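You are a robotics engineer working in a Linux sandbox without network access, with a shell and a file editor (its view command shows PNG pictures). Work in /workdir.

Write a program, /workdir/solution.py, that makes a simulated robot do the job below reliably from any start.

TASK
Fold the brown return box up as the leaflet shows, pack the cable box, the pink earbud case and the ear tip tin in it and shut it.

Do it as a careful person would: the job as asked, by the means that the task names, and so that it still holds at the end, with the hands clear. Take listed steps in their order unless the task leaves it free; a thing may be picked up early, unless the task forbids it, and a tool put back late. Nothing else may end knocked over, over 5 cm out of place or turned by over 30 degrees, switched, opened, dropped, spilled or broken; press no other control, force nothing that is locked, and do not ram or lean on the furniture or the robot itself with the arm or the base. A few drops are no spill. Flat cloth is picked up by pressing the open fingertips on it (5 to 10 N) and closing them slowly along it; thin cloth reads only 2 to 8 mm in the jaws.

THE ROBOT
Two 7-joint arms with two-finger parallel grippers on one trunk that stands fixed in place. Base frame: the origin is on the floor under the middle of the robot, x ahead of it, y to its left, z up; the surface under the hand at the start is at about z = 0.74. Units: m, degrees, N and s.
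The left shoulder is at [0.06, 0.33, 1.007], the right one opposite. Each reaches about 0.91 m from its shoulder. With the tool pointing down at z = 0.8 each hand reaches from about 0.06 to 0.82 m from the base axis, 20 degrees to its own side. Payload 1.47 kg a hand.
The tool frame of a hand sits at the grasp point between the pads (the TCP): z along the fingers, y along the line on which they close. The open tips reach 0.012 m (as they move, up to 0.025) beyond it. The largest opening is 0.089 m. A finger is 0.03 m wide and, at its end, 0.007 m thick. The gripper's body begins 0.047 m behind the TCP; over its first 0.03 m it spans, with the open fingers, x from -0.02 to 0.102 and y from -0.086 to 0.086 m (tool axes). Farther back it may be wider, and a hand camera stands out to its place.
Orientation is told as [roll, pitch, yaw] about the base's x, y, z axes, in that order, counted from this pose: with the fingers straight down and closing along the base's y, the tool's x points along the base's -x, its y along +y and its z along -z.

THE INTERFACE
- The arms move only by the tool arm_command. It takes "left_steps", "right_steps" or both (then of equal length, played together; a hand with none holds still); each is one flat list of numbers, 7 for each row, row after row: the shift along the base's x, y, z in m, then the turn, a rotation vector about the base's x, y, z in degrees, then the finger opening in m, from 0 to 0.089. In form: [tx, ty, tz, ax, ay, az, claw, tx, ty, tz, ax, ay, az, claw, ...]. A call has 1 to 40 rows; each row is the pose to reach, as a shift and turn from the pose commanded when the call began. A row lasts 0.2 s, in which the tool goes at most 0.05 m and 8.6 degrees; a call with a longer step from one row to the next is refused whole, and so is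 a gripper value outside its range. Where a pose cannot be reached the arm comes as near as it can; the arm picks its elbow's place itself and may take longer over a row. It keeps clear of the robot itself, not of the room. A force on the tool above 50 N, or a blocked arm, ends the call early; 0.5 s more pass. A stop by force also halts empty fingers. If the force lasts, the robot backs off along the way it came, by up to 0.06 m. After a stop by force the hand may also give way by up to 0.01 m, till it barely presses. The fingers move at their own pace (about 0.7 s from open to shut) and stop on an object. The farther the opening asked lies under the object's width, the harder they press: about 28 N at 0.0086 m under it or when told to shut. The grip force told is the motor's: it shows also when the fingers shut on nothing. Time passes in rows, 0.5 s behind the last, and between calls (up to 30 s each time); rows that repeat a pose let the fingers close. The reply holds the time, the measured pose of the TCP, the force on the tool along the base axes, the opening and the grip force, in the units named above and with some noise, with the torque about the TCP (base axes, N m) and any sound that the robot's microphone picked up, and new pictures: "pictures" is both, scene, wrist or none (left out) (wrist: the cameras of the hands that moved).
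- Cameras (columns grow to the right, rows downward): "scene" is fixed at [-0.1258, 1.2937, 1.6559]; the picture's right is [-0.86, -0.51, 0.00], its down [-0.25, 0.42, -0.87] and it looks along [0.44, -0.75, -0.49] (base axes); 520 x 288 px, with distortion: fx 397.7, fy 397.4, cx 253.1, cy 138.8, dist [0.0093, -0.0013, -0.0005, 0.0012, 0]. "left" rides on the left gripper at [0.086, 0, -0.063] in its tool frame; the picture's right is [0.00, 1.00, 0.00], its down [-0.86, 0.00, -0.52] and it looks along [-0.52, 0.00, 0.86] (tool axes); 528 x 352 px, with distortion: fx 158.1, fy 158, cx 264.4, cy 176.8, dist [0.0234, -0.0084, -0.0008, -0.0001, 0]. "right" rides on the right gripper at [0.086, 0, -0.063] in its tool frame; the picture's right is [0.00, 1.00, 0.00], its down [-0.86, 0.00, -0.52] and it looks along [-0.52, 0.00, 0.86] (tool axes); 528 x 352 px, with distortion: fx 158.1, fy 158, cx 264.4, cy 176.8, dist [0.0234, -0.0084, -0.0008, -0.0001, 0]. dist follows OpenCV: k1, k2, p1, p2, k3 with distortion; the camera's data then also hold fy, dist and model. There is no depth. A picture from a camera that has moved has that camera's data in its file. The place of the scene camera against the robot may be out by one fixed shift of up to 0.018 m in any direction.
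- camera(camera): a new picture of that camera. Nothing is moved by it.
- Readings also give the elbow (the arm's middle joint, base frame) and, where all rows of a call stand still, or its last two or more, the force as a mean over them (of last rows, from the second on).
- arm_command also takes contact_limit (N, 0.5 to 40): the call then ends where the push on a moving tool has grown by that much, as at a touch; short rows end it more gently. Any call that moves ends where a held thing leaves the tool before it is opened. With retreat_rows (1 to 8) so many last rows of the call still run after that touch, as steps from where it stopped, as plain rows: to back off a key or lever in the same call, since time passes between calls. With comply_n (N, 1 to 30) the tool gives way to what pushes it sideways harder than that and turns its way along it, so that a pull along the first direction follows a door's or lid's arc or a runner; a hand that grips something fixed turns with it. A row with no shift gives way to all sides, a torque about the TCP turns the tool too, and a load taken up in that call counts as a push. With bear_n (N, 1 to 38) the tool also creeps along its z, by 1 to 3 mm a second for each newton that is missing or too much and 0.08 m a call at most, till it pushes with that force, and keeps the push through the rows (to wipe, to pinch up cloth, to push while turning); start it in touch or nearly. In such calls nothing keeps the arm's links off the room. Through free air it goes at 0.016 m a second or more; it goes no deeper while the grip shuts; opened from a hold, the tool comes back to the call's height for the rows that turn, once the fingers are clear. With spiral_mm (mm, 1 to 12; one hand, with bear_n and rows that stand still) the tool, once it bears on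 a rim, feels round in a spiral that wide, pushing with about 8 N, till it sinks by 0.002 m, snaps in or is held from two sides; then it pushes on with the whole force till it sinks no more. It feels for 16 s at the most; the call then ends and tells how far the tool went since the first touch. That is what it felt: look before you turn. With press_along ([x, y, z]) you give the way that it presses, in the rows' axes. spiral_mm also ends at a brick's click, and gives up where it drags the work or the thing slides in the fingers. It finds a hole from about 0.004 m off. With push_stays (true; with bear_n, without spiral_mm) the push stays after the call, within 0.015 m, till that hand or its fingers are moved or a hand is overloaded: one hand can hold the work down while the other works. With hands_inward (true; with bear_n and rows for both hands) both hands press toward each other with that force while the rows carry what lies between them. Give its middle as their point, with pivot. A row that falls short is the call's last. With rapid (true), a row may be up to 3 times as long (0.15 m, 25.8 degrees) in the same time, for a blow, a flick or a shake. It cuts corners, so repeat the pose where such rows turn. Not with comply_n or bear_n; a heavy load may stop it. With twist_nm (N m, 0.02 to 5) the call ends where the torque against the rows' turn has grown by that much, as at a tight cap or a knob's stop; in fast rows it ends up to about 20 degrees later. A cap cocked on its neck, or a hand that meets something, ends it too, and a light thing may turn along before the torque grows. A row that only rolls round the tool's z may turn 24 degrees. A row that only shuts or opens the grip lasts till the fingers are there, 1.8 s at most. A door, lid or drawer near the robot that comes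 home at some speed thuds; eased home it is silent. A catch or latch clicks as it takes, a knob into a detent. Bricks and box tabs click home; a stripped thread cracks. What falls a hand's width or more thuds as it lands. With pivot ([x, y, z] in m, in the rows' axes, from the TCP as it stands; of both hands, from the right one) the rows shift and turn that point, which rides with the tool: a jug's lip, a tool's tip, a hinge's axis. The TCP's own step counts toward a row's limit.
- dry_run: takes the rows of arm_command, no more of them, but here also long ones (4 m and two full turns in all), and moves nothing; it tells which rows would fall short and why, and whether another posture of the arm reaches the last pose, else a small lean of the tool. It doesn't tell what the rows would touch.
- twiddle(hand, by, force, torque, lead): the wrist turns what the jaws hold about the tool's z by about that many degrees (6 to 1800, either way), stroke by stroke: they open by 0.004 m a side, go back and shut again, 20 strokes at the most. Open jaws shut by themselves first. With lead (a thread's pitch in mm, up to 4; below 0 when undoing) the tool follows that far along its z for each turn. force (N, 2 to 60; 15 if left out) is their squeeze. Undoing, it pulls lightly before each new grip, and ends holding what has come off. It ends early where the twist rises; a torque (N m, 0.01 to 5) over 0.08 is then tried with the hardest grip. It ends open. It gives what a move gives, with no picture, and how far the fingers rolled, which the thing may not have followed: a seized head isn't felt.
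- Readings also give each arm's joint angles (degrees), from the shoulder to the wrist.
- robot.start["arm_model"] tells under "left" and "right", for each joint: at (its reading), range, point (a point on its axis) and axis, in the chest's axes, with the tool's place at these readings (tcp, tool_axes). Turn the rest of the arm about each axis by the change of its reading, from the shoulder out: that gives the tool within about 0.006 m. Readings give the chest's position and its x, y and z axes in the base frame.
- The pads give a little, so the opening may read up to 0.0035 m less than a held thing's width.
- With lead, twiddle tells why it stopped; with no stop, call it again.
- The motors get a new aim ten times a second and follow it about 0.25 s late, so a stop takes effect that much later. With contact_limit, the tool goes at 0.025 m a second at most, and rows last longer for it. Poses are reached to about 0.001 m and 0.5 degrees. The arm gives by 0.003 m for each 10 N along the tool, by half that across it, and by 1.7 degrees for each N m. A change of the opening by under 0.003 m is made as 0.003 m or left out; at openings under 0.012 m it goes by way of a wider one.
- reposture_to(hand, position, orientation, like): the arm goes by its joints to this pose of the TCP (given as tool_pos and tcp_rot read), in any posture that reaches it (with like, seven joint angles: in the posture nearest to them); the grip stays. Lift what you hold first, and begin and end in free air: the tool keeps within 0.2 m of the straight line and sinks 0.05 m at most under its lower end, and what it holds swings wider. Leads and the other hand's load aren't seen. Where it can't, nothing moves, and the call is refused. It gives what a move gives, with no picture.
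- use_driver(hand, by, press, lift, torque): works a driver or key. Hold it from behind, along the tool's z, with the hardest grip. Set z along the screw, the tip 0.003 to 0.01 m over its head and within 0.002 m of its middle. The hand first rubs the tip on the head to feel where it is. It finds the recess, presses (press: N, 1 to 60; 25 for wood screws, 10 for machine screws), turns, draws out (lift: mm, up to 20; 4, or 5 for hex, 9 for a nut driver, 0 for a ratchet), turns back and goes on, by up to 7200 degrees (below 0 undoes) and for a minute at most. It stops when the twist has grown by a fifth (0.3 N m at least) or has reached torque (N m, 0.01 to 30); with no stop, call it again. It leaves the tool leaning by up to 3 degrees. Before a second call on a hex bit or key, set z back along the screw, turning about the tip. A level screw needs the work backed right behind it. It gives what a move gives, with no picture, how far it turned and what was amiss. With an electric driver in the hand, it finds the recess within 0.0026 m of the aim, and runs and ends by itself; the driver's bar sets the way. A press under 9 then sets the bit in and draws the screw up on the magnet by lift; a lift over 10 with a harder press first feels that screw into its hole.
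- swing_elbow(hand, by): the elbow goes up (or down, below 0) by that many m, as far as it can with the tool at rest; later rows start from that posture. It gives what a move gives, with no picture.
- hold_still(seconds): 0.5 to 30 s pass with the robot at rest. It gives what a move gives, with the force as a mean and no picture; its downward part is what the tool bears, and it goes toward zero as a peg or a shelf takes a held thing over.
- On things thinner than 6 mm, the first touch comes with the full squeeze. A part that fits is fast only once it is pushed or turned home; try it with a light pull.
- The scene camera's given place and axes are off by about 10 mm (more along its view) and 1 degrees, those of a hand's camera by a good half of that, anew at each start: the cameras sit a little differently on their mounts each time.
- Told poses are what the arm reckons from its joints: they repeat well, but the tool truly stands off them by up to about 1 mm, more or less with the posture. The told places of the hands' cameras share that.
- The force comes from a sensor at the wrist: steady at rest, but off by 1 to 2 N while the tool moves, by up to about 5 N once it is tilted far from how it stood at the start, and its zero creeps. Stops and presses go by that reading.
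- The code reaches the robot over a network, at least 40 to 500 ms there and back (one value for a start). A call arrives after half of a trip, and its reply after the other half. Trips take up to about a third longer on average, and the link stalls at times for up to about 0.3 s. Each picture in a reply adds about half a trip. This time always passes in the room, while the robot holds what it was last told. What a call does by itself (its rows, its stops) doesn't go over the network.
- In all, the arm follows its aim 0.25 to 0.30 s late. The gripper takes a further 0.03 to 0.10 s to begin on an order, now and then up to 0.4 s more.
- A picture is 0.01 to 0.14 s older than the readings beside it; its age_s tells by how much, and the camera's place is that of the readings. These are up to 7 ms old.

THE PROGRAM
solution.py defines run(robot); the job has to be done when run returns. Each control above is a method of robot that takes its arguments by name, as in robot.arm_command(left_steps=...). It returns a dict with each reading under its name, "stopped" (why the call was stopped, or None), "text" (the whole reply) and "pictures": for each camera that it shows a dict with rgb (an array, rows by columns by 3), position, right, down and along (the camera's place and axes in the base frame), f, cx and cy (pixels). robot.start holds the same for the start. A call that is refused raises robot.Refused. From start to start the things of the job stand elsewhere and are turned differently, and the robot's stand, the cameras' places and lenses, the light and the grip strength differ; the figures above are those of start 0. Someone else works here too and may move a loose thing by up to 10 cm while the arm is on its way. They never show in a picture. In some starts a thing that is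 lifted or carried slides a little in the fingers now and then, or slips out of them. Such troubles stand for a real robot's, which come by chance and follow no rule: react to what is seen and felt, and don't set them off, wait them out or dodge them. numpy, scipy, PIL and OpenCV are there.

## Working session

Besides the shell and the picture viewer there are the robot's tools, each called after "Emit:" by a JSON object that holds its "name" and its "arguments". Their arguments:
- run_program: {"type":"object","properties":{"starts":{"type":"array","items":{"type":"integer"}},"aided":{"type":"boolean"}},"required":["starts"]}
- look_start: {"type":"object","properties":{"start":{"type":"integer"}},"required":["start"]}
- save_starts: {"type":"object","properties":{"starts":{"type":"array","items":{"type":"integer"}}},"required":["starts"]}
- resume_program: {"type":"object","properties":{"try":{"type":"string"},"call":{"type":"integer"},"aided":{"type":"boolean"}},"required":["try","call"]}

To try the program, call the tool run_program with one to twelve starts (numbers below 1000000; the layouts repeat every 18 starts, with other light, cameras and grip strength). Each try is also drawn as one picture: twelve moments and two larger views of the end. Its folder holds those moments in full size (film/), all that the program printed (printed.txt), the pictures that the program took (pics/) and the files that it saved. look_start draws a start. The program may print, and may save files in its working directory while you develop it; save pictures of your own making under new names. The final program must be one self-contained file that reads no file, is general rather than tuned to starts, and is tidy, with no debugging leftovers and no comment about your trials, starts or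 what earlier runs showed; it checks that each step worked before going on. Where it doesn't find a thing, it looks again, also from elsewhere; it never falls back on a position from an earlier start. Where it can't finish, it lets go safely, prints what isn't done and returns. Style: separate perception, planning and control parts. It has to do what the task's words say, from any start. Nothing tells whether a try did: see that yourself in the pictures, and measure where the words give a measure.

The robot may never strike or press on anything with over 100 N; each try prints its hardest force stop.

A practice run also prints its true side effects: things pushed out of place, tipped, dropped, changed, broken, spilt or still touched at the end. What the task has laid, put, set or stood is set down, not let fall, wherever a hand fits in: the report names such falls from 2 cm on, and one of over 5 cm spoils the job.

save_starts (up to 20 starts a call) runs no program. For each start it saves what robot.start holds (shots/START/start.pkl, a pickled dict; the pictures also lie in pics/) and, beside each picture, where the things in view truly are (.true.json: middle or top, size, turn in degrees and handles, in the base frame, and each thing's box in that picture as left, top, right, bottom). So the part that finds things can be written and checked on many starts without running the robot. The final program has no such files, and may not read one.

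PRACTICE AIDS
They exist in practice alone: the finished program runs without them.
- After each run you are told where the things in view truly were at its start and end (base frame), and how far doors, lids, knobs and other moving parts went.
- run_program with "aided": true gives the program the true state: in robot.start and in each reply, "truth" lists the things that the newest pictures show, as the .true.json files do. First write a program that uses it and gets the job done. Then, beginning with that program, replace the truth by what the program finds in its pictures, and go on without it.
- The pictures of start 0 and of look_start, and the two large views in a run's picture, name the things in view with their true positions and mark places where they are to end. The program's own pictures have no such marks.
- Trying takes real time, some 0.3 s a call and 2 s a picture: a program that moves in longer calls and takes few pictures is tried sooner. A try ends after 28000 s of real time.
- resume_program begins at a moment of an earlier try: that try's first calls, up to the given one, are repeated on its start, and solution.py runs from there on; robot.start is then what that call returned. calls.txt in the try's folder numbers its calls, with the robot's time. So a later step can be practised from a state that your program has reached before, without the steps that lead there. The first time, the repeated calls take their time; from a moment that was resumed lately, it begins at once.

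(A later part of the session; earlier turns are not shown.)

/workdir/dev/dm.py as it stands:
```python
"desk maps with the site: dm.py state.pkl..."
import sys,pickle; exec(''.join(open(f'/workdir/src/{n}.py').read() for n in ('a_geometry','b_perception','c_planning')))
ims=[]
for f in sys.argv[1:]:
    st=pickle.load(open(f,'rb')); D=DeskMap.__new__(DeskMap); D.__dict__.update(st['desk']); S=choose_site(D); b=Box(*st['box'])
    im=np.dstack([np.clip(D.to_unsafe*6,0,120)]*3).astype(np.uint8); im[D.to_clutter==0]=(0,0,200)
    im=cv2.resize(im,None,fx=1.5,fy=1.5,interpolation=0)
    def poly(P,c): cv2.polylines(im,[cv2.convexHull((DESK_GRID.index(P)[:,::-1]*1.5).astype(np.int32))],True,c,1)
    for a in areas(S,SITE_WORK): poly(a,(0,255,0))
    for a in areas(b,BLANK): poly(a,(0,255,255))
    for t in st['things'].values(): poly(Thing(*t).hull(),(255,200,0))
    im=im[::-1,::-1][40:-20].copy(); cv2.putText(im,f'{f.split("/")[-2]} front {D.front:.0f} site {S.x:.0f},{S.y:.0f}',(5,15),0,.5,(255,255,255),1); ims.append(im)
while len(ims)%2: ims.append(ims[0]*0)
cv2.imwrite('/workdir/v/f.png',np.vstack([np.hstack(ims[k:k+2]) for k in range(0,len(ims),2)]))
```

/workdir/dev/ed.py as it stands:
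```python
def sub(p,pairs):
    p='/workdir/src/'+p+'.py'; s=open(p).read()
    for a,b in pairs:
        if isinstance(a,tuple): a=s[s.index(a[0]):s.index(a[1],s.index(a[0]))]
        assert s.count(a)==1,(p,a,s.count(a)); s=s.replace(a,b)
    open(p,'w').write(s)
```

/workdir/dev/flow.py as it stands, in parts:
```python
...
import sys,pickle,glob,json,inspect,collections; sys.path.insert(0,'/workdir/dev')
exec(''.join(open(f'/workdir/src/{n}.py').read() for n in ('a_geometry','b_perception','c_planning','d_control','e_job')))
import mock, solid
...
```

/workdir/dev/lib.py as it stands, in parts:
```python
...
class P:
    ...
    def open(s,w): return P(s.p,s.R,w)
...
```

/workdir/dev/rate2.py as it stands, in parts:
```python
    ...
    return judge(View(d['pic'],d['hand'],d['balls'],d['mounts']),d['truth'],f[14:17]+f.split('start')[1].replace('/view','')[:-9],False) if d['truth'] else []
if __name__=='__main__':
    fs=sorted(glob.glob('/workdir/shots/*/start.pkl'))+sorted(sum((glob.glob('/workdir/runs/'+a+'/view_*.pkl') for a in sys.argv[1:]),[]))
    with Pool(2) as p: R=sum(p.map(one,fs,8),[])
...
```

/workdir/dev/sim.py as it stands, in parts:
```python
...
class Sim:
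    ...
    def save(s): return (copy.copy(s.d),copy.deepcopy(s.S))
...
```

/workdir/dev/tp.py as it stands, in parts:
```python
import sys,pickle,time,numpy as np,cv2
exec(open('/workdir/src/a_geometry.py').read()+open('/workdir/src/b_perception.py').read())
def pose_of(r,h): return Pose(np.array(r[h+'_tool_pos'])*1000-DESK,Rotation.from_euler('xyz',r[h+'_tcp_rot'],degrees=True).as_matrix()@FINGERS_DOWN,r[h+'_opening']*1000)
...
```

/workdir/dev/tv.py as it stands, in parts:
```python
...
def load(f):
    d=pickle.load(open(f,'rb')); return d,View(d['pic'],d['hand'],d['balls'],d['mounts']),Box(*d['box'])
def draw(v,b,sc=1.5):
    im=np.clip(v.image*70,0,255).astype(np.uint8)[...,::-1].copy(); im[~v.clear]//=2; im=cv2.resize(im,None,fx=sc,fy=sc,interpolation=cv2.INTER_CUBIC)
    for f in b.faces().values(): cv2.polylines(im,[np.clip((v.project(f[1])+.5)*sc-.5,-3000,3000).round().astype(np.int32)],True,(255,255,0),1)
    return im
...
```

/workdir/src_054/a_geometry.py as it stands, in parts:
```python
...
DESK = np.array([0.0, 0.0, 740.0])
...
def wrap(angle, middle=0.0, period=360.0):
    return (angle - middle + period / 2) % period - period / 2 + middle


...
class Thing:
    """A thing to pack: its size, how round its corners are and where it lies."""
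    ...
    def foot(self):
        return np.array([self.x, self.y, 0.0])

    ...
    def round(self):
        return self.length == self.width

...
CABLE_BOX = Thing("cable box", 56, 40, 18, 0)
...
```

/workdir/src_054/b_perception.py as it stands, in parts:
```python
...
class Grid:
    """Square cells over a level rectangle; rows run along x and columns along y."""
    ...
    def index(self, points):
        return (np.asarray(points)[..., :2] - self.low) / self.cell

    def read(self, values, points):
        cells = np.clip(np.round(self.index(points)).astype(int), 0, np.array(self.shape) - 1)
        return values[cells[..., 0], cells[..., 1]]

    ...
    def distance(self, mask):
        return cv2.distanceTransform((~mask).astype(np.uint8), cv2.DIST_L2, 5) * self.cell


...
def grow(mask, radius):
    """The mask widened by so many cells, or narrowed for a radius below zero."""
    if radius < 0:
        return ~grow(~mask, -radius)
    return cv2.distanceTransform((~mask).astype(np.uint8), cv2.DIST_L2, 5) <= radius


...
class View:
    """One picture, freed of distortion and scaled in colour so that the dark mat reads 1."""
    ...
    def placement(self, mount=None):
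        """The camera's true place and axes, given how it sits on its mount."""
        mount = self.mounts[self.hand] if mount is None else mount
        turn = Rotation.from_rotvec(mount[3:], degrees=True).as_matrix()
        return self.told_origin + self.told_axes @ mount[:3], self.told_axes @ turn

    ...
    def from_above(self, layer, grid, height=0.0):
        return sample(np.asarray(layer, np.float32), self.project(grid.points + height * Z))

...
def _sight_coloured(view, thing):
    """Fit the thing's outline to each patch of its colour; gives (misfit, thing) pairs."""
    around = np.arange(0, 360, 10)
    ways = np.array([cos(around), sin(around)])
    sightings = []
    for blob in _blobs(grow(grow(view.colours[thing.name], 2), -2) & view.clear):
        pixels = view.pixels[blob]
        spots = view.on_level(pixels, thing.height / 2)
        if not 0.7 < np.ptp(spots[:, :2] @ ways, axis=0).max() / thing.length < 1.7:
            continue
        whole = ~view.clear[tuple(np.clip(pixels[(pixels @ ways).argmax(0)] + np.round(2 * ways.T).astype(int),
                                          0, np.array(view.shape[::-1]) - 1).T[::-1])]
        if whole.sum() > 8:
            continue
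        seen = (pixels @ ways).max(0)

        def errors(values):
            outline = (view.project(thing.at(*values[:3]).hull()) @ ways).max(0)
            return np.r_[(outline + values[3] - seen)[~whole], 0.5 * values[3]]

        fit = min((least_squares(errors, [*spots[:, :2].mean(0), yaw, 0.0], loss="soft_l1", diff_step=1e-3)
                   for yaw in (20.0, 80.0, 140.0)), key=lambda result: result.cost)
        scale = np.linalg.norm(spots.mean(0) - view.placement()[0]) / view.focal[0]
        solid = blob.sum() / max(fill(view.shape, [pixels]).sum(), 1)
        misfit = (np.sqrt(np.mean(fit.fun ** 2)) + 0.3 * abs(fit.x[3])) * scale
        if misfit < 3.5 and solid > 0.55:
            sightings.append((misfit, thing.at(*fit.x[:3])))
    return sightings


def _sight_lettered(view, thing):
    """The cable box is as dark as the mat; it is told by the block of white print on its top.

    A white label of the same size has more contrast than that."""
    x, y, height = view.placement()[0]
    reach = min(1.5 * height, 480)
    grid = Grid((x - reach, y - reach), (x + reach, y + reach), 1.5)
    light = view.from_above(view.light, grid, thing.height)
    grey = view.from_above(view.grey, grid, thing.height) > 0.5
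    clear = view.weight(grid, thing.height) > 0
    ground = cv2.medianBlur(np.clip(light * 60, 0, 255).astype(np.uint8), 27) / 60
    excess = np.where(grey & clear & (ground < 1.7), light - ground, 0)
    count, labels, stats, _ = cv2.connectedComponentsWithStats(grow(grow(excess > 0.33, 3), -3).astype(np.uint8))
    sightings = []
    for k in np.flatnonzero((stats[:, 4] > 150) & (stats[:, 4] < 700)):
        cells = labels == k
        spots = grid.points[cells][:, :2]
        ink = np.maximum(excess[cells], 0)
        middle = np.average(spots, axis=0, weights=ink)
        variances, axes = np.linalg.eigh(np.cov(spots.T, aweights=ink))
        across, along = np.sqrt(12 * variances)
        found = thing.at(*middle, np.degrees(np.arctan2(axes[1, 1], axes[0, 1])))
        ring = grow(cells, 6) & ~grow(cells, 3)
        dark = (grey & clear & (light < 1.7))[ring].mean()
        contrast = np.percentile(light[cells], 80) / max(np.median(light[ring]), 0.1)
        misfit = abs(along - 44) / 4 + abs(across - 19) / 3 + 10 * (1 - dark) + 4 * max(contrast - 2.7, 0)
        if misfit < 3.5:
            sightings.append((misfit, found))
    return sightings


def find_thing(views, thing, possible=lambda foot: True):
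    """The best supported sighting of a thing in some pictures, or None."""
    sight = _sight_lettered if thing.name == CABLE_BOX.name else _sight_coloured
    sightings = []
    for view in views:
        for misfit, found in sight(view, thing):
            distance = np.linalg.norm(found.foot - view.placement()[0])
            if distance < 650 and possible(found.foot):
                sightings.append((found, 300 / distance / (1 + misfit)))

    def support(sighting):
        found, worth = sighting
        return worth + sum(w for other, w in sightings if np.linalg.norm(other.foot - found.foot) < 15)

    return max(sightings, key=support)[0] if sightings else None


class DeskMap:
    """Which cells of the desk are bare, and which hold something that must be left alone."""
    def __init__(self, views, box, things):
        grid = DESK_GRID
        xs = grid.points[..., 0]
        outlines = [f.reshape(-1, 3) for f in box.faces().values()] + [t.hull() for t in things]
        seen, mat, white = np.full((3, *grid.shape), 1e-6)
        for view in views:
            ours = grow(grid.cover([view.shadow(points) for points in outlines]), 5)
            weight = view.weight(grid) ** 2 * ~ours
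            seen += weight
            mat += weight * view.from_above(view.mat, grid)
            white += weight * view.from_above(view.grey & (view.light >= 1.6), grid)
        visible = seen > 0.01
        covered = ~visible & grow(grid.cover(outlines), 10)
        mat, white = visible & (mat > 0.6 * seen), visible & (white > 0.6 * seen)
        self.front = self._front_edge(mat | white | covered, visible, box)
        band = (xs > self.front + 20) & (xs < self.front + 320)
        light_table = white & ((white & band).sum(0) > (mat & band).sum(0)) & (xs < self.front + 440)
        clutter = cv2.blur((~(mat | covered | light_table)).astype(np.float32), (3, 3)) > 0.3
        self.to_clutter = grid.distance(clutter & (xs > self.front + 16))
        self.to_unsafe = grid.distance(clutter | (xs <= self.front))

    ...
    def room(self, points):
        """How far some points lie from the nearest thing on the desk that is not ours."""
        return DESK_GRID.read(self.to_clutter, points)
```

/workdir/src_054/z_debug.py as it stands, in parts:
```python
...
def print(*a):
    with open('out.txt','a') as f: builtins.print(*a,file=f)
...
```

```bash
cd /workdir; for s in 1 2 3 5 6 7 8 9; do echo == $s; grep -a -E '^[a-zA-Z]|stopped|reach|note_things|unwind|None' runs/055_start$s/out.txt | cut -c1-190; done
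```

```text
== 1
[0] find the box and the things call 0 t=0 cpu=0 None (106,-77,-31) (-70,89,-28)
  #169 lock_inner_wall:372 L e(0,2,6)  stopped in row 40 (left hand): the held thing left the tool; the commanded pose is now the measured one 
  #199 unwind right (134,30,-134,128,22,75,-11) -> (9,-20,0,129,0,71,9) 5s
  #243 unwind right (138,23,-151,129,11,72,-19) -> (-9,-20,0,129,0,70,-9) 5s
  #279 sight_closely cable box None 
  #281 sight_closely cable box None 
  #284 sight_closely cable box None 
pack the cable box: the cable box is not where it was
  #309 sight_closely cable box None 
  #311 sight_closely cable box None 
  #314 sight_closely cable box None 
pack the cable box: the cable box is not where it was
  #339 sight_closely cable box None 
  #341 sight_closely cable box None 
  #344 sight_closely cable box None 
pack the cable box: the cable box is not where it was
  #369 sight_closely cable box None 
  #371 sight_closely cable box None 
  #374 sight_closely cable box None 
pack the cable box: the cable box is not where it was
FAILED pack the cable box
== 2
[0] find the box and the things call 0 t=0 cpu=0 None (40,-14,-4) (81,-47,-23)
  #94 unwind right (-91,49,122,126,-40,87,46) -> (9,-20,0,129,0,71,9) 4s
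  #262 sight_closely cable box None 
  #264 sight_closely cable box None 
  #267 sight_closely cable box None 
pack the cable box: the cable box is not where it was
  #292 sight_closely cable box None 
  #294 sight_closely cable box None 
  #297 sight_closely cable box None 
pack the cable box: the cable box is not where it was
  #322 sight_closely cable box None 
  #324 sight_closely cable box None 
  #327 sight_closely cable box None 
pack the cable box: the cable box is not where it was
  #352 sight_closely cable box None 
  #354 sight_closely cable box None 
  #357 sight_closely cable box None 
pack the cable box: the cable box is not where it was
FAILED pack the cable box
== 3
[0] find the box and the things call 0 t=0 cpu=0 None (40,1,0) (-60,45,14)
  #120 unwind right (-29,-24,32,129,13,72,-3) -> (9,-20,0,129,0,70,9) 3s
  #347 unwind right (72,-35,-51,128,-27,77,34) -> (9,-20,0,130,0,70,9) 4s
DONE t=866
== 5
[0] find the box and the things call 0 t=0 cpu=0 None (26,14,-2) (-65,44,26)
  #18 put:510 L e(-96,71,0)  stopped in row 10 (left hand): the held thing left the tool; the commanded pose is now the measured one 
raise the right side: stopped in row 10 (left hand): the held thing left the tool; the commanded pose is now the measured one
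  #26 note_things earbud case (517,147,-18) err(0,1,-2)
raise the right side: the jaws missed the earbud case
  #83 note_things earbud case (762,138,-17) err(1,1,1)
  #157 unwind right (-94,50,123,127,-40,86,44) -> (7,-20,0,130,0,70,8) 5s
  #222 unwind left (-53,-32,47,129,24,76,-17) -> (4,-20,0,130,0,71,4) 3s
fold the right wing: the finger slid off the edge
  #373 travel L e(-13,-30,102)  left hand out of reach, approached as far as the arm can: row 11 (row 11: the arm is stretched; short by 0.032 m and 1.0 degrees) 
pack the earbud case: the left hand cannot reach there
  #388 travel L e(-13,-30,102)  left hand out of reach, approached as far as the arm can: row 11 (row 11: the arm is stretched; short by 0.033 m and 1.0 degrees) 
pack the earbud case: the left hand cannot reach there
  #403 travel L e(-13,-31,101)  left hand out of reach, approached as far as the arm can: row 11 (row 11: the arm is stretched; short by 0.033 m and 1.0 degrees) 
pack the earbud case: the left hand cannot reach there
  #418 travel L e(-15,-30,103)  left hand out of reach, approached as far as the arm can: row 11 (row 11: the arm is stretched; short by 0.034 m and 2.0 degrees) 
pack the earbud case: the left hand cannot reach there
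FAILED pack the earbud case
== 6
[0] find the box and the things call 0 t=0 cpu=0 None (26,3,0) (82,-50,-19)
  #126 unwind right (66,-31,-47,128,-23,75,30) -> (9,-20,0,130,0,70,9) 4s
  #173 lock_inner_wall:372 L e(1,2,4)  stopped in row 40 (left hand): the held thing left the tool; the commanded pose is now the measured one 
  #276 sight_closely cable box None 
  #331 shut_lid:567 R J(152,-34,-122,133,9,14,14)  stopped in row 4 (right hand): the held thing left the tool; the commanded pose is now the measured one 
  #340 unwind right (134,30,-135,128,22,75,-10) -> (9,-20,0,129,0,70,9) 5s
DONE t=874
== 7
[0] find the box and the things call 0 t=0 cpu=0 None (39,-14,-4) (81,-50,-23)
  #120 unwind right (-26,-23,30,129,12,72,-2) -> (9,-20,0,129,0,70,9) 3s
  #245 curl_edge:260 R e(-1,4,6)  stopped in row 8 (right hand): the arm was blocked (arm near the robot's body); the commanded pose is now the measured one 
fold the right wing: stopped in row 8 (right hand): the arm was blocked (arm near the robot's body); the commanded pose is now the measured one
fold the right wing: the finger slid off the edge
  #360 sight_closely cable box None 
  #362 sight_closely cable box None 
  #365 sight_closely cable box None 
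pack the cable box: the cable box is not where it was
  #390 sight_closely cable box None 
  #392 sight_closely cable box None 
  #395 sight_closely cable box None 
pack the cable box: the cable box is not where it was
  #420 sight_closely cable box None 
  #422 sight_closely cable box None 
  #425 sight_closely cable box None 
pack the cable box: the cable box is not where it was
  #449 unwind left (-109,40,127,128,-31,80,32) -> (3,-20,0,130,0,71,3) 6s
  #453 sight_closely cable box None 
  #455 sight_closely cable box None 
  #458 sight_closely cable box None 
pack the cable box: the cable box is not where it was
FAILED pack the cable box
== 8
[0] find the box and the things call 0 t=0 cpu=0 None (-25,52,-25) (109,-87,-38)
  #120 unwind right (-38,-27,40,129,18,73,-7) -> (9,-20,0,130,0,70,9) 3s
  #189 pinch_walls:392  stopped in row 12 (left hand): the held thing left the tool; the commanded pose is now the measured one 
  #287 sight_closely cable box None 
  #289 sight_closely cable box None 
  #292 sight_closely cable box None 
pack the cable box: the cable box is not where it was
  #317 sight_closely cable box None 
  #319 sight_closely cable box None 
  #322 sight_closely cable box None 
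pack the cable box: the cable box is not where it was
  #347 sight_closely cable box None 
  #349 sight_closely cable box None 
  #352 sight_closely cable box None 
pack the cable box: the cable box is not where it was
  #377 sight_closely cable box None 
  #379 sight_closely cable box None 
  #382 sight_closely cable box None 
pack the cable box: the cable box is not where it was
FAILED pack the cable box
== 9
[0] find the box and the things call 0 t=0 cpu=0 None (29,7,0) (-65,43,24)
  #240 unwind right (134,23,-150,129,12,72,-22) -> (-10,-19,-1,129,0,70,-11) 5s
pack the earbud case: a finger met the earbud case
pack the earbud case: a finger met the earbud case
pack the earbud case: a finger met the earbud case
pack the earbud case: a finger met the earbud case
FAILED pack the earbud case
```

```bash
cd /workdir && cat > /tmp/t4.py <<'EOF'
import sys; sys.argv=['x']; exec(open('/workdir/dev/tv.py').read().split("if __name__")[0])
ims=[]
for s,c in ((1,279),(2,262),(7,360),(8,287)):
    d,v,b=load(glob.glob(f'/workdir/runs/055_start{s}/view_{c}_*.pkl')[0])
    st=pickle.load(open(f'/workdir/runs/055_start{s}/state_13.pkl','rb')); D=DeskMap.__new__(DeskMap); D.__dict__.update(st['desk'])
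    t=Thing(*st['things']['cable box']); print(s,t.foot.round(),D.room(t.foot),[(round(m,1),x.foot.round()) for m,x in _sight_lettered(v,CABLE_BOX)])
    ims.append(draw(v,b,1.2))
cv2.imwrite('/workdir/v/g.png',np.vstack([np.hstack(ims[:2]),np.hstack(ims[2:])]))
EOF
python3 /tmp/t4.py; python3 dev/dm.py runs/055_start{1,2,5,9}/state_13.pkl
```

```text
1 [ 684. -368.    0.] 90.30079 []
2 [ 400. -368.    0.] 89.575195 []
7 [ 504. -340.    0.] 90.37518 []
8 [ 560. -372.    0.] 90.3628 []
```

View /workdir/v/g.png

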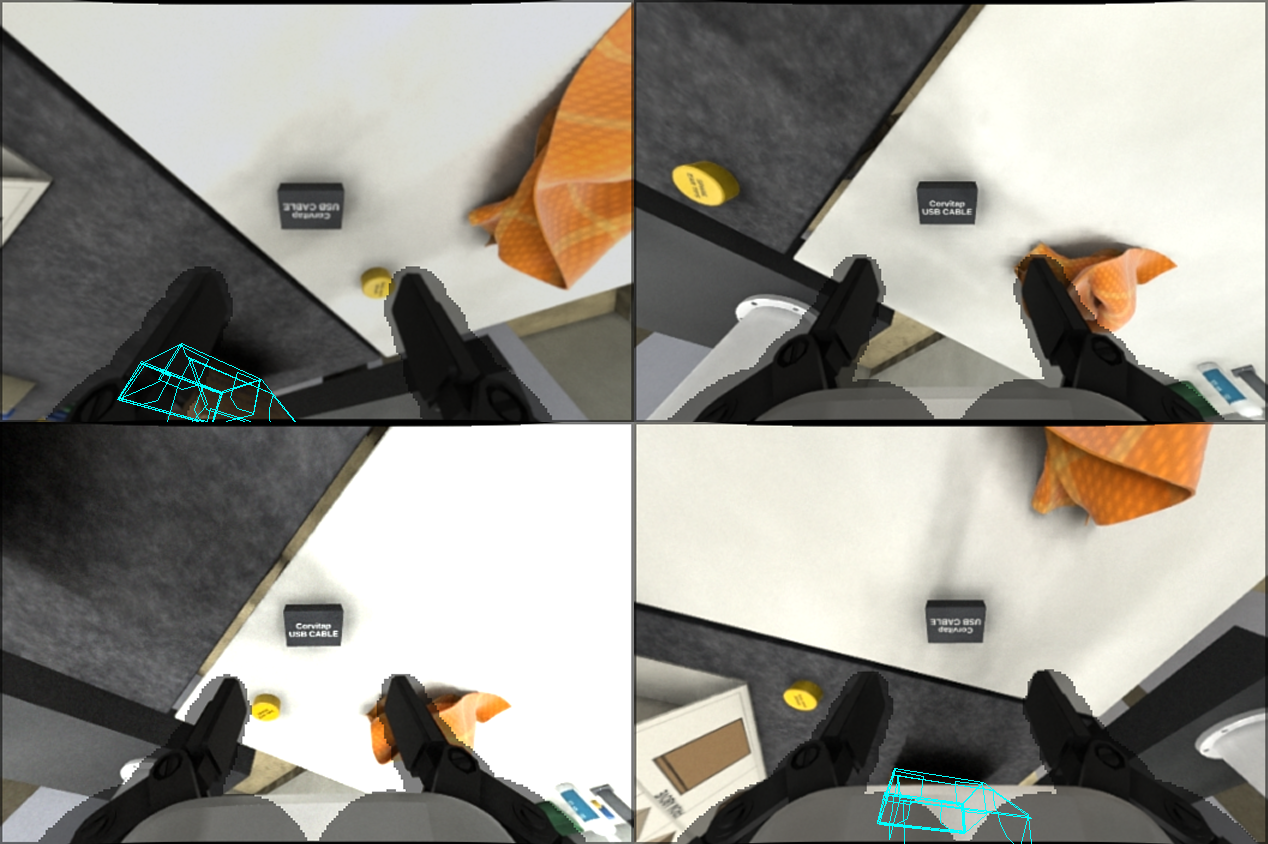

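View /workdir/v/f.png

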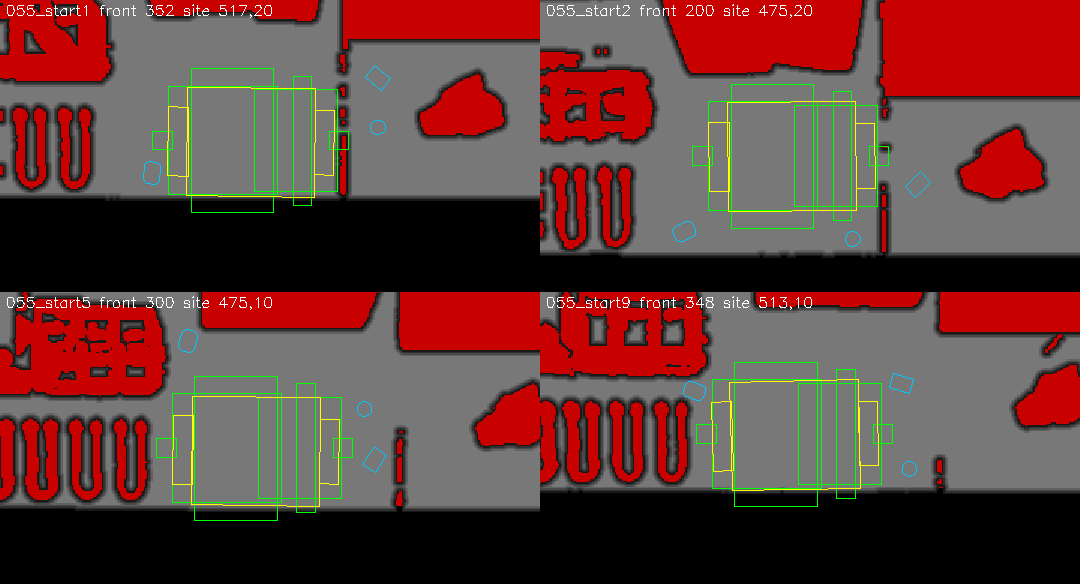

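```bash
cd /workdir && echo 5; sed -n '/^\[1\]/,/^\[2\]/p;/^\[10\]/,/^\[11\]/p' runs/055_start5/out.txt | cut -c1-150; echo 7; sed -n '/^\[10\]/,/^\[11\]/p' runs/055_start7/out.txt | cut -c1-150; echo 9;  sed -n '/^\[14\]/,$p' runs/055_start9/out.txt | head -12| cut -c1-150; for s in 1 2 3 6 8 9; do echo $s; sed -n '/^\[10\]/,/^\[11\]/p' runs/055_start$s/out.txt | grep -a -E 'curl|feel|^\[10'| cut -c1-150; done
```

```text
5
[1] raise the right side call 10 t=17 cpu=5 (446,-126,32) (14,6,1) (13,4,1)
  #13 sight_closely earbud case (404,155,-12) err(-1,1,0)
  #16 pick:503 L w44.1  
  #18 put:510 L e(-96,71,0)  stopped in row 10 (left hand): the held thing left the tool; the commanded pose is now the measured one 
raise the right side: stopped in row 10 (left hand): the held thing left the tool; the commanded pose is now the measured one
  #26 see L q0.96 mv0.3 err(0,1,-1)  | 
  #26 see R q0.99 mv0.4 err(-1,1,-1)  | 
  #26 note_things earbud case (517,147,-18) err(0,1,-2)
  #31 sight_closely earbud case (517,147,-17) err(0,1,-1)
  #34 pick:503 L w44.1  
  #36 put:510 L w44.1  
  #38 set_down 0.6
  #44 sight_closely earbud case (694,137,-18) err(0,1,-1)
  #47 pick:503 L w44.1  
  #49 put:510 L w44.1  
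  #51 set_down 1.0
  #57 sight_closely earbud case (693,137,-19) err(0,2,0)
  #60 pick:503 L w44.1  
  #62 put:510 L w44.1  
  #64 set_down 0.4
  #70 sight_closely earbud case (692,137,-19) err(-1,1,-1)
raise the right side: the jaws missed the earbud case
  #80 see L q0.95 mv0.9 err(0,1,-1)  | 
  #80 see R q1.00 mv0.0 err(-1,1,-1)  | 
  #83 see L q1.00 mv0.6 err(0,1,-1)  | 
  #83 see R q0.98 mv0.3 err(-1,1,-1)  | 
  #83 note_things earbud case (762,138,-17) err(1,1,1)
  #89 see R q0.98 mv0.3 err(-1,1,-1) rs=0 | 
  #92 press L e(-1,2,-3) F(-3,1,33)  
  #94 see R q0.99 mv0.2 err(-1,1,-1) rs=-0 | 
  #97 feel_desk 0.5
  #98 curl_edge:250 R e(0,-3,0) F(1,-5,0)  
  #99 curl_edge:255 R e(0,-7,1) F(1,-10,0)  
  #100 curl_edge:258 R e(1,-7,3) F(0,-8,3)  
  #103 fold_panel:274 R e(1,-6,8) F(-6,-8,16)  
  #105 make_up R e(1,-2,5) F(-2,-3,8)  
  #110 see R q0.93 mv0.3 err(-1,0,-1) rb=-39 rf=-43 rs=87 | RS=84 RF=-40 RB=-40
[2] raise the left side call 110 t=220 cpu=12 (446,-125,32) (20,27,7) (-3,16,-5)
[10] fold the right wing call 277 t=644 cpu=27 (471,12,-90) (37,9,40) (-29,42,-14)
  #279 see R q0.68 mv3.4 err(-3,0,0) rw=2 | 
  #282 feel_desk 0.3
  #283 curl_edge:250 R e(0,-2,0) F(1,-7,7)  
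  #284 curl_edge:255 R e(0,-6,-1) F(-1,-14,7) w46.4  
  #286 curl_edge:260 R J(-47,-16,72,168,-59,-6,177)  
fold the right wing: the finger slid off the edge
  #288 withdraw:115 L e(-8,-7,-25)  
  #289 travel L e(-8,-7,-25)  
  #295 see L q0.90 mv4.2 err(1,1,0)  | RB=91 RW=5
  #295 see R q0.91 mv1.8 err(-2,1,0)  | 
  #298 see L q0.89 mv4.2 err(1,1,0)  | 
  #298 see R q0.72 mv1.4 err(-3,0,0)  | 
  #304 see R q0.75 mv2.1 err(-1,0,0) bw=0 rw=6 tip=41 | 
  #307 press L e(-2,-1,-5) F(-1,-1,32)  
  #309 see R q0.76 mv0.7 err(2,0,0) bw=-0 rw=6 tip=46 | 
  #312 feel_desk 0.5
  #313 curl_edge:250 R e(0,-3,0) F(-2,-7,2)  
  #314 curl_edge:255 R e(0,-6,-1) F(-2,-14,4) w46.0  
  #315 curl_edge:258 R F(-2,-5,-1)  
  #316 curl_edge:260 R J(-48,-15,72,167,-58,-5,176)  
  #325 see R q0.72 mv6.5 err(-4,2,-2) rw=90 | RW=96
[11] fold the flap call 325 t=760 cpu=35 (476,11,-92) (29,17,28) (20,-4,-2)
7
[10] fold the right wing call 236 t=619 cpu=22 (472,20,-89) (17,28,13) (-24,38,-15)
  #238 see R q0.71 mv1.4 err(-5,-1,0) rw=1 | 
  #241 feel_desk 1.0
  #242 curl_edge:250 R e(-1,-3,0) F(1,-9,12) w46.0  
  #243 curl_edge:255 R e(-1,-6,-2) F(1,-15,13) w47.3  
  #244 curl_edge:258 R e(-1,-3,-1) F(-3,-8,2)  
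  #245 curl_edge:260 R e(-1,4,6)  stopped in row 8 (right hand): the arm was blocked (arm near the robot's body); the commanded pose is now the measur
fold the right wing: stopped in row 8 (right hand): the arm was blocked (arm near the robot's body); the commanded pose is now the measured one
  #247 withdraw:115 L e(-7,-7,-24)  
  #248 travel L e(-8,-7,-24)  
  #254 see L q0.73 mv8.4 err(4,0,0)  | RW=17
  #254 see R q0.90 mv4.4 err(0,-1,0)  | 
  #257 see L q0.93 mv6.7 err(2,0,0)  | 
  #257 see R q0.74 mv2.6 err(-3,0,0)  | 
  #260 see L q0.66 mv8.5 err(4,-1,0)  | 
  #260 see R q0.67 mv4.9 err(-1,-3,0)  | 
  #263 see L q0.85 mv8.9 err(4,-3,0)  | 
  #263 see R q0.71 mv3.2 err(-2,0,0)  | 
  #266 see L q0.68 mv7.7 err(3,-1,0)  | 
  #266 see R q0.63 mv7.2 err(-1,-6,1)  | 
  #272 see R q0.81 mv7.3 err(-14,0,0) bw=-0 rw=17 tip=22 | 
  #275 press L e(-1,-2,-5) F(0,-1,32)  
  #277 see R q0.77 mv0.4 err(-13,0,0) bw=-0 rw=16 tip=24 | 
  #280 feel_desk 0.9
  #281 curl_edge:250 R e(0,-2,0) F(0,-6,6)  
  #282 curl_edge:255 R e(0,-6,-1) F(-2,-13,6) w46.0  
fold the right wing: the finger slid off the edge
  #286 withdraw:115 L e(-8,-7,-23)  
  #287 travel L e(-8,-6,-23)  
  #293 see L q0.74 mv8.8 err(3,-1,0)  | RW=26
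  #293 see R q0.94 mv4.9 err(0,-1,0)  | 
  #296 see L q0.87 mv7.1 err(2,0,1)  | 
  #296 see R q0.69 mv2.6 err(-3,0,1)  | 
  #299 see L q0.64 mv9.1 err(4,-1,0)  | 
  #299 see R q0.67 mv6.3 err(-1,-3,1)  | 
  #302 see L q0.84 mv9.4 err(4,-2,0)  | 
  #302 see R q0.80 mv2.9 err(-3,0,0)  | 
  #305 see L q0.69 mv8.4 err(3,-1,0)  | 
  #305 see R q0.63 mv9.1 err(-1,-5,1)  | 
  #311 see R q0.84 mv4.7 err(-12,0,0) bw=-0 rw=26 tip=25 | 
  #314 press L e(-1,-1,-5) F(-2,-1,32)  
  #316 see R q0.87 mv0.4 err(-11,0,1) bw=-0 rw=27 tip=27 | 
  #318 fold_panel:271 R J(-52,-15,78,167,-52,-6,169)  
  #326 see R q0.74 mv1.4 err(-5,-1,1) rw=90 | RB=92 RW=96
[11] fold the flap call 326 t=843 cpu=49 (473,22,-88) (10,34,-3) (16,0,0)
9
[14] pack the earbud case call 287 t=656 cpu=28 (509,10,-88) (29,-23,-9) (22,16,-7)
  #290 sight_closely earbud case (626,228,71) err(-2,1,0)
  #292 pick:501 L e(0,0,25)  touch
pack the earbud case: a finger met the earbud case
  #300 see L q0.72 mv4.5 err(-1,-5,1)  | 
  #300 see R q0.54 mv3.7 err(-4,-2,0)  | 
  #305 sight_closely earbud case (627,228,71) err(-1,1,0)
  #306 pick:500 L e(1,1,4) F(0,-2,5)  
  #307 pick:501 L e(1,-1,26)  touch
pack the earbud case: a finger met the earbud case
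  #315 see L q0.72 mv7.6 err(-1,-1,0)  | 
  #315 see R q0.58 mv7.6 err(-4,-1,0)  | 
1
[10] fold the right wing call 223 t=533 cpu=21 (514,22,-90) (27,15,28) (10,-2,1)
  #228 feel_desk 0.7
  #229 curl_edge:250 R e(0,-3,0) F(-2,-6,5)  
  #230 curl_edge:255 R e(0,-6,-1) F(-1,-11,5)  
  #231 curl_edge:258 R e(-1,-5,-2) F(-2,-11,4)  
2
[10] fold the right wing call 210 t=507 cpu=21 (473,20,271) (22,23,21) (-25,39,-14)
  #215 feel_desk 0.9
  #216 curl_edge:250 R e(-1,-3,0) F(1,-9,10)  
  #217 curl_edge:255 R e(-1,-6,-2) F(2,-14,14) w46.7  
  #218 curl_edge:258 R e(0,-4,-1) F(-1,-6,2)  
3
[10] fold the right wing call 236 t=574 cpu=22 (473,21,271) (22,23,21) (-25,39,-15)
  #241 feel_desk 0.9
  #242 curl_edge:250 R e(0,-3,0) F(-2,-7,5) J(-75,-5,107,158,8,17,114)  
  #243 curl_edge:255 R e(0,-6,-1) F(-2,-13,6) w46.0 J(-77,-6,109,157,10,18,112)  
  #244 curl_edge:258 R e(0,-3,-1) F(-2,-8,3)  
  #245 curl_edge:260 R J(-49,-15,76,168,-48,-6,168)  
6
[10] fold the right wing call 224 t=567 cpu=21 (473,22,-91) (22,23,22) (-22,36,-13)
  #229 feel_desk 1.2
  #230 curl_edge:250 R F(4,-9,12)  
  #231 curl_edge:255 R e(0,-6,-2) F(5,-17,18) w47.1  
  #232 curl_edge:258 R e(0,-3,-1) F(-2,-8,2)  
8
[10] fold the right wing call 235 t=544 cpu=21 (476,25,-90) (18,26,16) (-26,40,-16)
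  #240 feel_desk 0.6
  #241 curl_edge:250 R e(-1,-4,0) F(0,-10,6) w46.5 J(-77,-6,110,157,11,17,112)  
  #242 curl_edge:255 R e(-1,-6,-1) F(-2,-12,4) w46.7 J(-77,-6,110,157,12,17,112)  
  #243 curl_edge:258 R e(-1,-4,-1) F(-2,-10,4) w46.5  
9
[10] fold the right wing call 220 t=506 cpu=21 (510,11,-89) (41,1,44) (26,-20,10)
  #225 feel_desk 0.9
  #226 curl_edge:250 R e(-1,-4,0) F(-1,-9,4)  
  #227 curl_edge:255 R e(0,-7,-1) F(-2,-13,4) w46.0  
  #228 curl_edge:258 R e(-1,-4,-1) F(-2,-9,2)  
```

```bash
cd /workdir && cat > /tmp/t5.py <<'EOF'
import sys; sys.argv=['x']; exec(open('/workdir/dev/tv.py').read().split("if __name__")[0])
F=['055_start1/view_279_*','055_start2/view_262_*','055_start7/view_360_*','055_start6/view_276_*','045_start0/view_057_*','041_start0/view_038_*','053_start16/view_266_*','053_start16/view_277_*','051_start4/view_006_left*','051_start12/view_010_r*']
cols=[]
for f in F:
    d=pickle.load(open(glob.glob('/workdir/runs/'+f)[0],'rb')); v=View(d['pic'],d['hand'],d['balls'],d['mounts']); c=np.array(d['truth']['cable box']['centre'])*1000-DESK
    if 'left*' in f: c=np.array([620,300,0.])
    g=Grid(c[:2]-60,c[:2]+60,1.5); L=v.from_above(v.light,g,c[2]+9)
    o=cv2.morphologyEx(L,cv2.MORPH_OPEN,cv2.getStructuringElement(cv2.MORPH_ELLIPSE,(17,17))); ex=L-o
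    m=grow(grow((ex>0.45)&(o<1.5),3),-3)
    print(f,np.linalg.norm(c-v.placement()[0]).round(),o[40,40].round(2),L[34:46,34:46].mean().round(2))
    cols.append(np.vstack([L*70,o*70,ex*150,m*255.]))
cv2.imwrite('/workdir/v/f.png',cv2.resize(np.clip(np.hstack(cols),0,255).astype(np.uint8),None,fx=1.6,fy=1.6))
EOF
python3 /tmp/t5.py
```

```text
055_start1/view_279_* 173.0 0.91 1.49
055_start2/view_262_* 190.0 0.9 1.55
055_start7/view_360_* 192.0 1.15 1.9
055_start6/view_276_* 194.0 0.99 1.59
045_start0/view_057_* 394.0 1.1 1.76
041_start0/view_038_* 374.0 0.99 1.58
053_start16/view_266_* 185.0 0.98 1.51
053_start16/view_277_* 251.0 1.08 1.67
051_start4/view_006_left* 377.0 3.01 3.38
051_start12/view_010_r* 396.0 1.12 1.68
```

View /workdir/v/f.png

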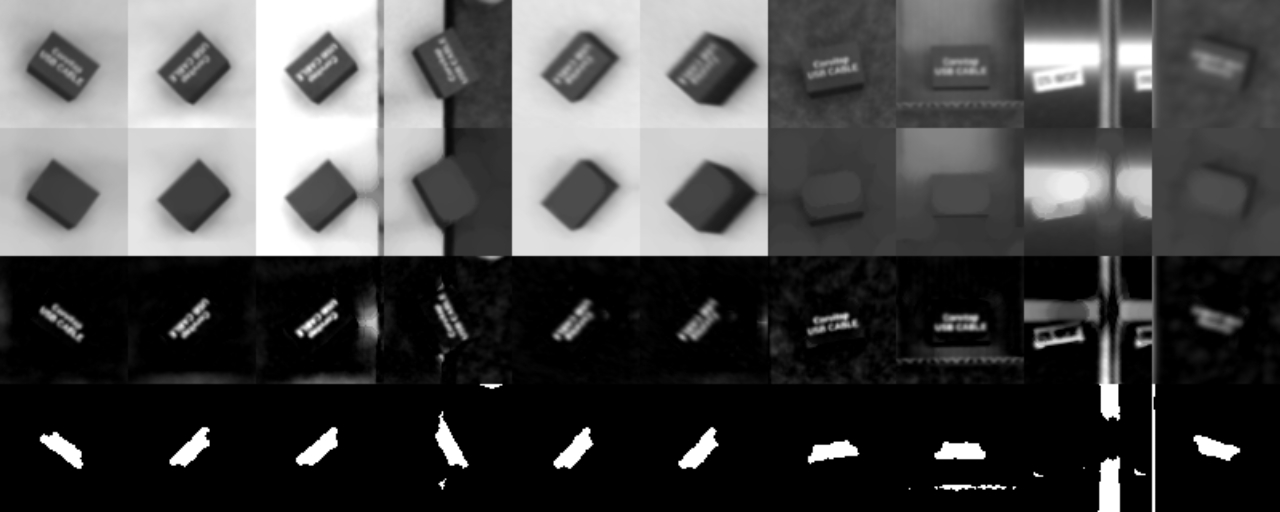

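```bash
cd /workdir && cat > /tmp/e4.py <<'EOF'
exec(open('dev/ed.py').read())
sub('b_perception',[(('''    ground = cv2.medianBlur''','''    sightings = []
    for k in'''),'''    ground = cv2.morphologyEx(light, cv2.MORPH_OPEN, cv2.getStructuringElement(cv2.MORPH_ELLIPSE, (17, 17)))
    excess = np.where(grey & clear & (ground < 1.7), light - ground, 0)
    count, labels, stats, _ = cv2.connectedComponentsWithStats(grow(grow(excess > 0.4, 3), -3).astype(np.uint8))
'''),
(('''        ring = grow(cells, 6)''','''        if misfit < 3.5:
            sightings.append((misfit, found))'''),'''        ring = grow(cells, 4) & ~grow(cells, 2)
        dark = (grey & clear & (light < 1.6))[ring].mean()
        contrast = np.percentile(light[cells], 80) / max(np.median(ground[cells]), 0.1)
        misfit = abs(along - 44) / 4 + abs(across - 19) / 3 + 4 * (1 - dark) + 4 * max(contrast - 2.7, 0)
''')])
EOF
python3 /tmp/e4.py; cat > /tmp/t3.py <<'EOF'
import sys; sys.argv=['x']
src=open('/workdir/dev/rate2.py').read().split("if __name__=='__main__':\n    fs")[0]
exec(src)
b=open('/workdir/src/b_perception.py').read(); b=b[b.index('def _sight_lettered'):b.index('def find_thing')].replace("        if misfit < 3.5:","        ST.append((found.foot,along,across,dark,contrast,np.median(ground[cells]),(~grey[grow(cells,14)]).mean(),misfit,found.yaw))\n        if misfit < 3.5:")
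exec(b); 
def judge(v,truth,tag,rate):
    global ST; ST=[]; T=truth.get('cable box')
    if not T: return []
    _sight_lettered(v,CABLE_BOX); c=np.array(T['centre'])*1000-DESK
    return [(np.linalg.norm((s[0]-c)[:2])<30,*s[1:-1],wrap(s[-1]-T['yaw'],0,180),np.linalg.norm(s[0]-v.placement()[0])) for s in ST if np.linalg.norm(s[0]-v.placement()[0])<650 and (s[-2]<5 or np.linalg.norm((s[0]-c)[:2])<30)]
fs=sorted(glob.glob('/workdir/shots/*/start.pkl'))+sorted(sum((glob.glob('/workdir/runs/'+a+'/view_*.pkl') for a in ('051*','046*','053*','055*')),[]))
with Pool(2) as p: R=np.array(sum(p.map(one,fs,8),[]))
np.set_printoptions(suppress=True,linewidth=150); print('along across dark contrast ground colour misfit yawerr dist')
for k in (1,0): print(k,(R[:,0]==k).sum(),'\n',np.percentile(R[R[:,0]==k][:,1:],[0,5,25,50,75,95,100],axis=0).round(2))
r=R[(R[:,0]==1)&(R[:,-1]<260)]; print(len(r),'\n',np.percentile(r[:,1:],[0,5,50,95,100],axis=0).round(2)); np.save('/tmp/R.npy',R)
EOF
time python3 /tmp/t3.py
```

```text
along across dark contrast ground colour misfit yawerr dist
1 547 
 [[ 26.35  10.68   0.35   1.45   0.49   0.     0.93 -89.16 170.02]
 [ 36.69  12.75   0.71   1.61   0.86   0.     1.25  -2.15 200.06]
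 [ 40.24  14.84   0.92   1.75   0.96   0.     1.65  -0.36 267.57]
 [ 41.88  15.36   0.98   1.88   1.04   0.     2.02   0.2  359.36]
 [ 42.81  15.59   1.     2.05   1.12   0.     2.6    1.03 411.  ]
 [ 43.97  15.94   1.     2.27   1.23   0.44   4.82   3.83 537.16]
 [ 77.46  25.2    1.     3.12   1.36   0.65  10.95  89.7  639.22]]
0 208 
 [[ 27.65   8.04   0.48   1.44   0.43   0.     0.17 -89.79 222.73]
 [ 36.15  12.36   0.57   1.67   0.51   0.     0.31 -76.32 247.98]
 [ 41.47  15.26   0.73   1.89   0.94   0.14   1.03 -43.62 380.13]
 [ 44.89  18.01   0.92   2.17   1.28   0.21   2.6  -13.23 481.74]
 [ 46.58  19.23   1.     2.46   1.48   0.27   4.04  17.04 558.23]
 [ 51.74  20.07   1.     3.22   1.61   0.33   4.68  69.7  612.86]
 [ 58.93  30.56   1.     3.77   1.68   0.45   4.99  88.5  647.5 ]]
114 
 [[ 39.28  14.48   0.57   1.77   0.78   0.     0.93 -26.14 170.02]
 [ 42.16  14.85   0.72   1.83   0.9    0.     1.17  -1.97 180.83]
 [ 43.17  15.53   1.     2.06   1.06   0.     1.55  -0.06 228.31]
 [ 53.68  16.18   1.     2.22   1.23   0.45   5.     1.64 254.91]
 [ 67.18  17.97   1.     2.39   1.28   0.47   7.93  18.1  258.23]]
real	1m43.842s
user	3m12.112s
sys	0m11.777s
```

```bash
cd /workdir && sed -i 's/misfit = abs(along - 44) \/ 4 + abs(across - 19) \/ 3 + 4 \* (1 - dark) + 4 \* max(contrast - 2.7, 0)/misfit = abs(along - 42.5) \/ 4 + abs(across - 15.4) \/ 1.5 + 4 * (1 - dark) + 4 * max(contrast - 2.4, 0)/' src/b_perception.py && python3 - <<'EOF'
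import numpy as np
R=np.load('/tmp/R.npy'); np.set_printoptions(suppress=True,linewidth=150)
m=abs(R[:,1]-42.5)/4+abs(R[:,2]-15.4)/1.5+4*(1-R[:,3])+4*np.maximum(R[:,4]-2.4,0)
for k in (1,0): print(k,np.histogram(m[R[:,0]==k],[0,1,1.5,2,2.5,3,3.5,99])[0])
print(np.c_[R,m][(R[:,0]==0)&(m<3)][::4].round(2)[:30])
print(np.c_[R,m][(R[:,0]==1)&(m>2.5)&(R[:,-1]<300)].round(2)[:20])
EOF
python3 dev/rate2.py '055_start[169]' '051_start4'
```

```text
1 [363  68  29  22  14   9  42]
0 [  5   2  13  27  20  38 103]
[[  0.    42.36  17.28   0.83   1.83   1.59   0.19   1.65 -89.79 570.98   1.95]
 [  0.    42.99  18.54   1.     2.15   1.46   0.25   0.42  82.64 588.28   2.24]
 [  0.    40.86  17.01   0.99   1.75   1.64   0.24   1.47  56.88 647.5    1.5 ]
 [  0.    44.29  17.82   1.     1.9    1.59   0.25   0.49  10.28 620.05   2.08]
 [  0.    41.47  17.33   0.76   2.13   1.52   0.2    2.16 -43.44 470.21   2.51]
 [  0.    46.95  15.84   0.78   2.29   1.54   0.23   2.66 -54.94 340.91   2.27]
 [  0.    45.14  18.04   1.     1.97   1.51   0.15   0.6   13.07 551.7    2.42]
 [  0.    43.47  18.16   1.     2.08   1.33   0.13   0.41  -1.84 524.31   2.08]
 [  0.    44.84  18.41   1.     2.     1.35   0.14   0.4   -3.13 536.99   2.59]
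 [  0.    44.28  18.18   0.95   1.93   1.42   0.28   0.54  -6.79 584.35   2.5 ]
 [  0.    42.97  14.52   1.     2.41   0.5    0.     1.75 -41.83 249.     0.76]
 [  0.    43.92  17.36   1.     1.82   1.51   0.18   0.57  43.05 588.78   1.66]
 [  0.    37.26  15.65   0.68   2.36   1.43   0.27   4.08 -42.9  400.47   2.76]
 [  0.    42.89  14.43   0.6    1.7    1.64   0.14   3.39 -45.55 527.54   2.33]
 [  0.    47.54  16.08   1.     2.18   0.51   0.     1.86 -77.85 237.7    1.71]
 [  0.    44.97  18.64   0.98   2.06   1.44   0.25   0.44   4.   524.15   2.86]
 [  0.    43.36  18.28   0.99   1.8    1.63   0.13   0.42  20.45 513.03   2.16]]
[[  1.    45.08  17.97   0.75   2.05   1.18   0.24   1.61  18.1  170.02   3.35]
 [  1.    57.79  17.93   0.57   2.08   1.12   0.24   5.51 -25.57 227.67   7.21]
 [  1.    54.35  17.34   0.57   2.08   1.12   0.25   4.84 -26.14 225.88   5.96]
 [  1.    77.46  17.83   0.64   2.52   1.     0.19  10.18  11.9  292.17  12.26]
 [  1.    67.18  16.15   0.7    2.18   1.22   0.17   7.93   5.23 236.71   7.86]
 [  1.    64.78  15.75   0.73   2.1    1.23   0.17   7.37   4.49 236.64   6.89]
 [  1.    56.09  14.48   0.64   2.1    1.08   0.25   5.97  -2.13 237.3    5.45]
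 [  1.    53.32  14.54   0.63   2.12   1.08   0.25   5.3   -3.4  237.52   4.76]
 [  1.    56.94  14.53   0.64   2.15   1.08   0.23   6.15  -1.39 238.8    5.62]]
[(('hit', 'cable box'), 45), (('hit', 'ear tip tin'), 55), (('hit', 'earbud case'), 30), (('miss', 'cable box'), 2), (('miss', 'ear tip tin'), 1), (('phantom', 'cable box'), 38)]
```

View /workdir/v/f.png

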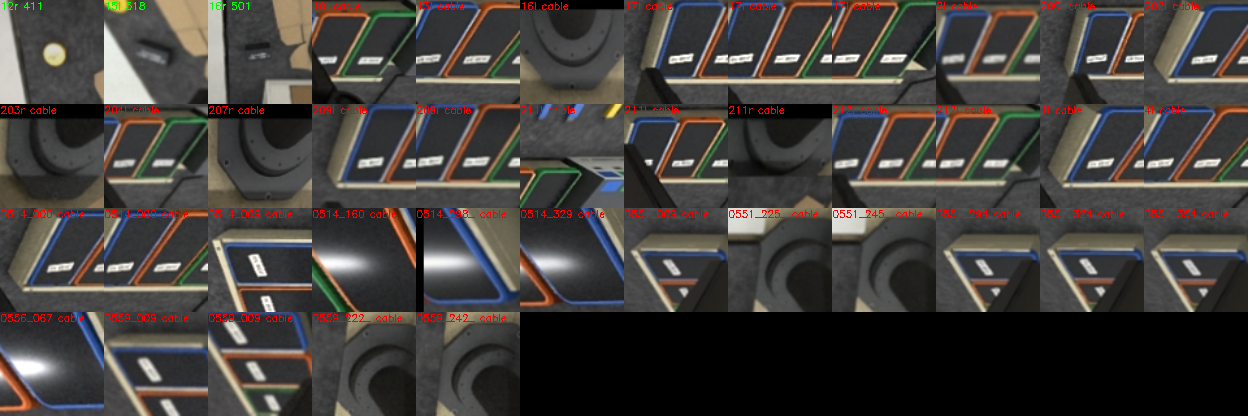

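```bash
cd /workdir && cat > /tmp/e5.py <<'EOF'
exec(open('dev/ed.py').read())
sub('b_perception',[(('''        contrast = np.percentile(light[cells], 80)''','''        if misfit < 3.5:
            sightings.append((misfit, found))'''),'''        glare = max(np.percentile(light[cells], 80) - 2.45, 0) + max(abs(np.median(ground[cells]) - 1.05) - 0.22, 0)
        misfit = abs(along - 42.5) / 4 + abs(across - 15.4) / 1.5 + 4 * (1 - dark) + 10 * glare
'''),('A white label of the same size has more contrast than that.','A white label or a reflection of the same size is brighter, or lies on another ground.'),
('''        self.to_unsafe = grid.distance(clutter | (xs <= self.front))''','''        seam = grow(grow(grow(mat, -2), 6) & grow(light_table, -2), 1)
        self.to_unsafe = grid.distance(clutter | seam | (xs <= self.front))''')])
EOF
python3 /tmp/e5.py; python3 dev/rate2.py '055_start[1269]' '051_start4'; cp v/f.png v/g.png; python3 dev/rate.py '05*' '045*' '041*'
```

```text
[(('hit', 'cable box'), 45), (('hit', 'ear tip tin'), 55), (('hit', 'earbud case'), 30), (('miss', 'cable box'), 2), (('miss', 'ear tip tin'), 1), (('phantom', 'cable box'), 1)]
earbud case out 260 38 / 38 err p50,p90,max [1.8 2.6 3.1]
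earbud case out 450 158 / 161 err p50,p90,max [1.7 3.3 5.6]
earbud case in 450 20 / 20 err p50,p90,max [2.9 4.4 4.8]
ear tip tin out 260 50 / 50 err p50,p90,max [1.6 2.6 3. ]
ear tip tin out 450 256 / 265 err p50,p90,max [2.1 4.  6.1]
ear tip tin in 450 10 / 10 err p50,p90,max [5.7 6.4 8. ]
cable box out 260 95 / 95 err p50,p90,max [2.2 4.  4.6]
cable box out 450 211 / 219 err p50,p90,max [2.3 3.8 6.2]
cable box in 260 9 / 9 err p50,p90,max [2.2 3.5 3.6]
cable box in 450 24 / 33 err p50,p90,max [1.7 4.  4.2]
```

```bash
cd /workdir && python3 -c "
import cv2,numpy as np
a=cv2.imread('v/g.png');b=cv2.imread('v/f.png')[:104*5]
w=max(a.shape[1],b.shape[1]);P=lambda x:cv2.copyMakeBorder(x,0,0,0,w-x.shape[1],0)
cv2.imwrite('v/f.png',np.vstack([P(a),P(b)]))"
```

```text
(no output)
```

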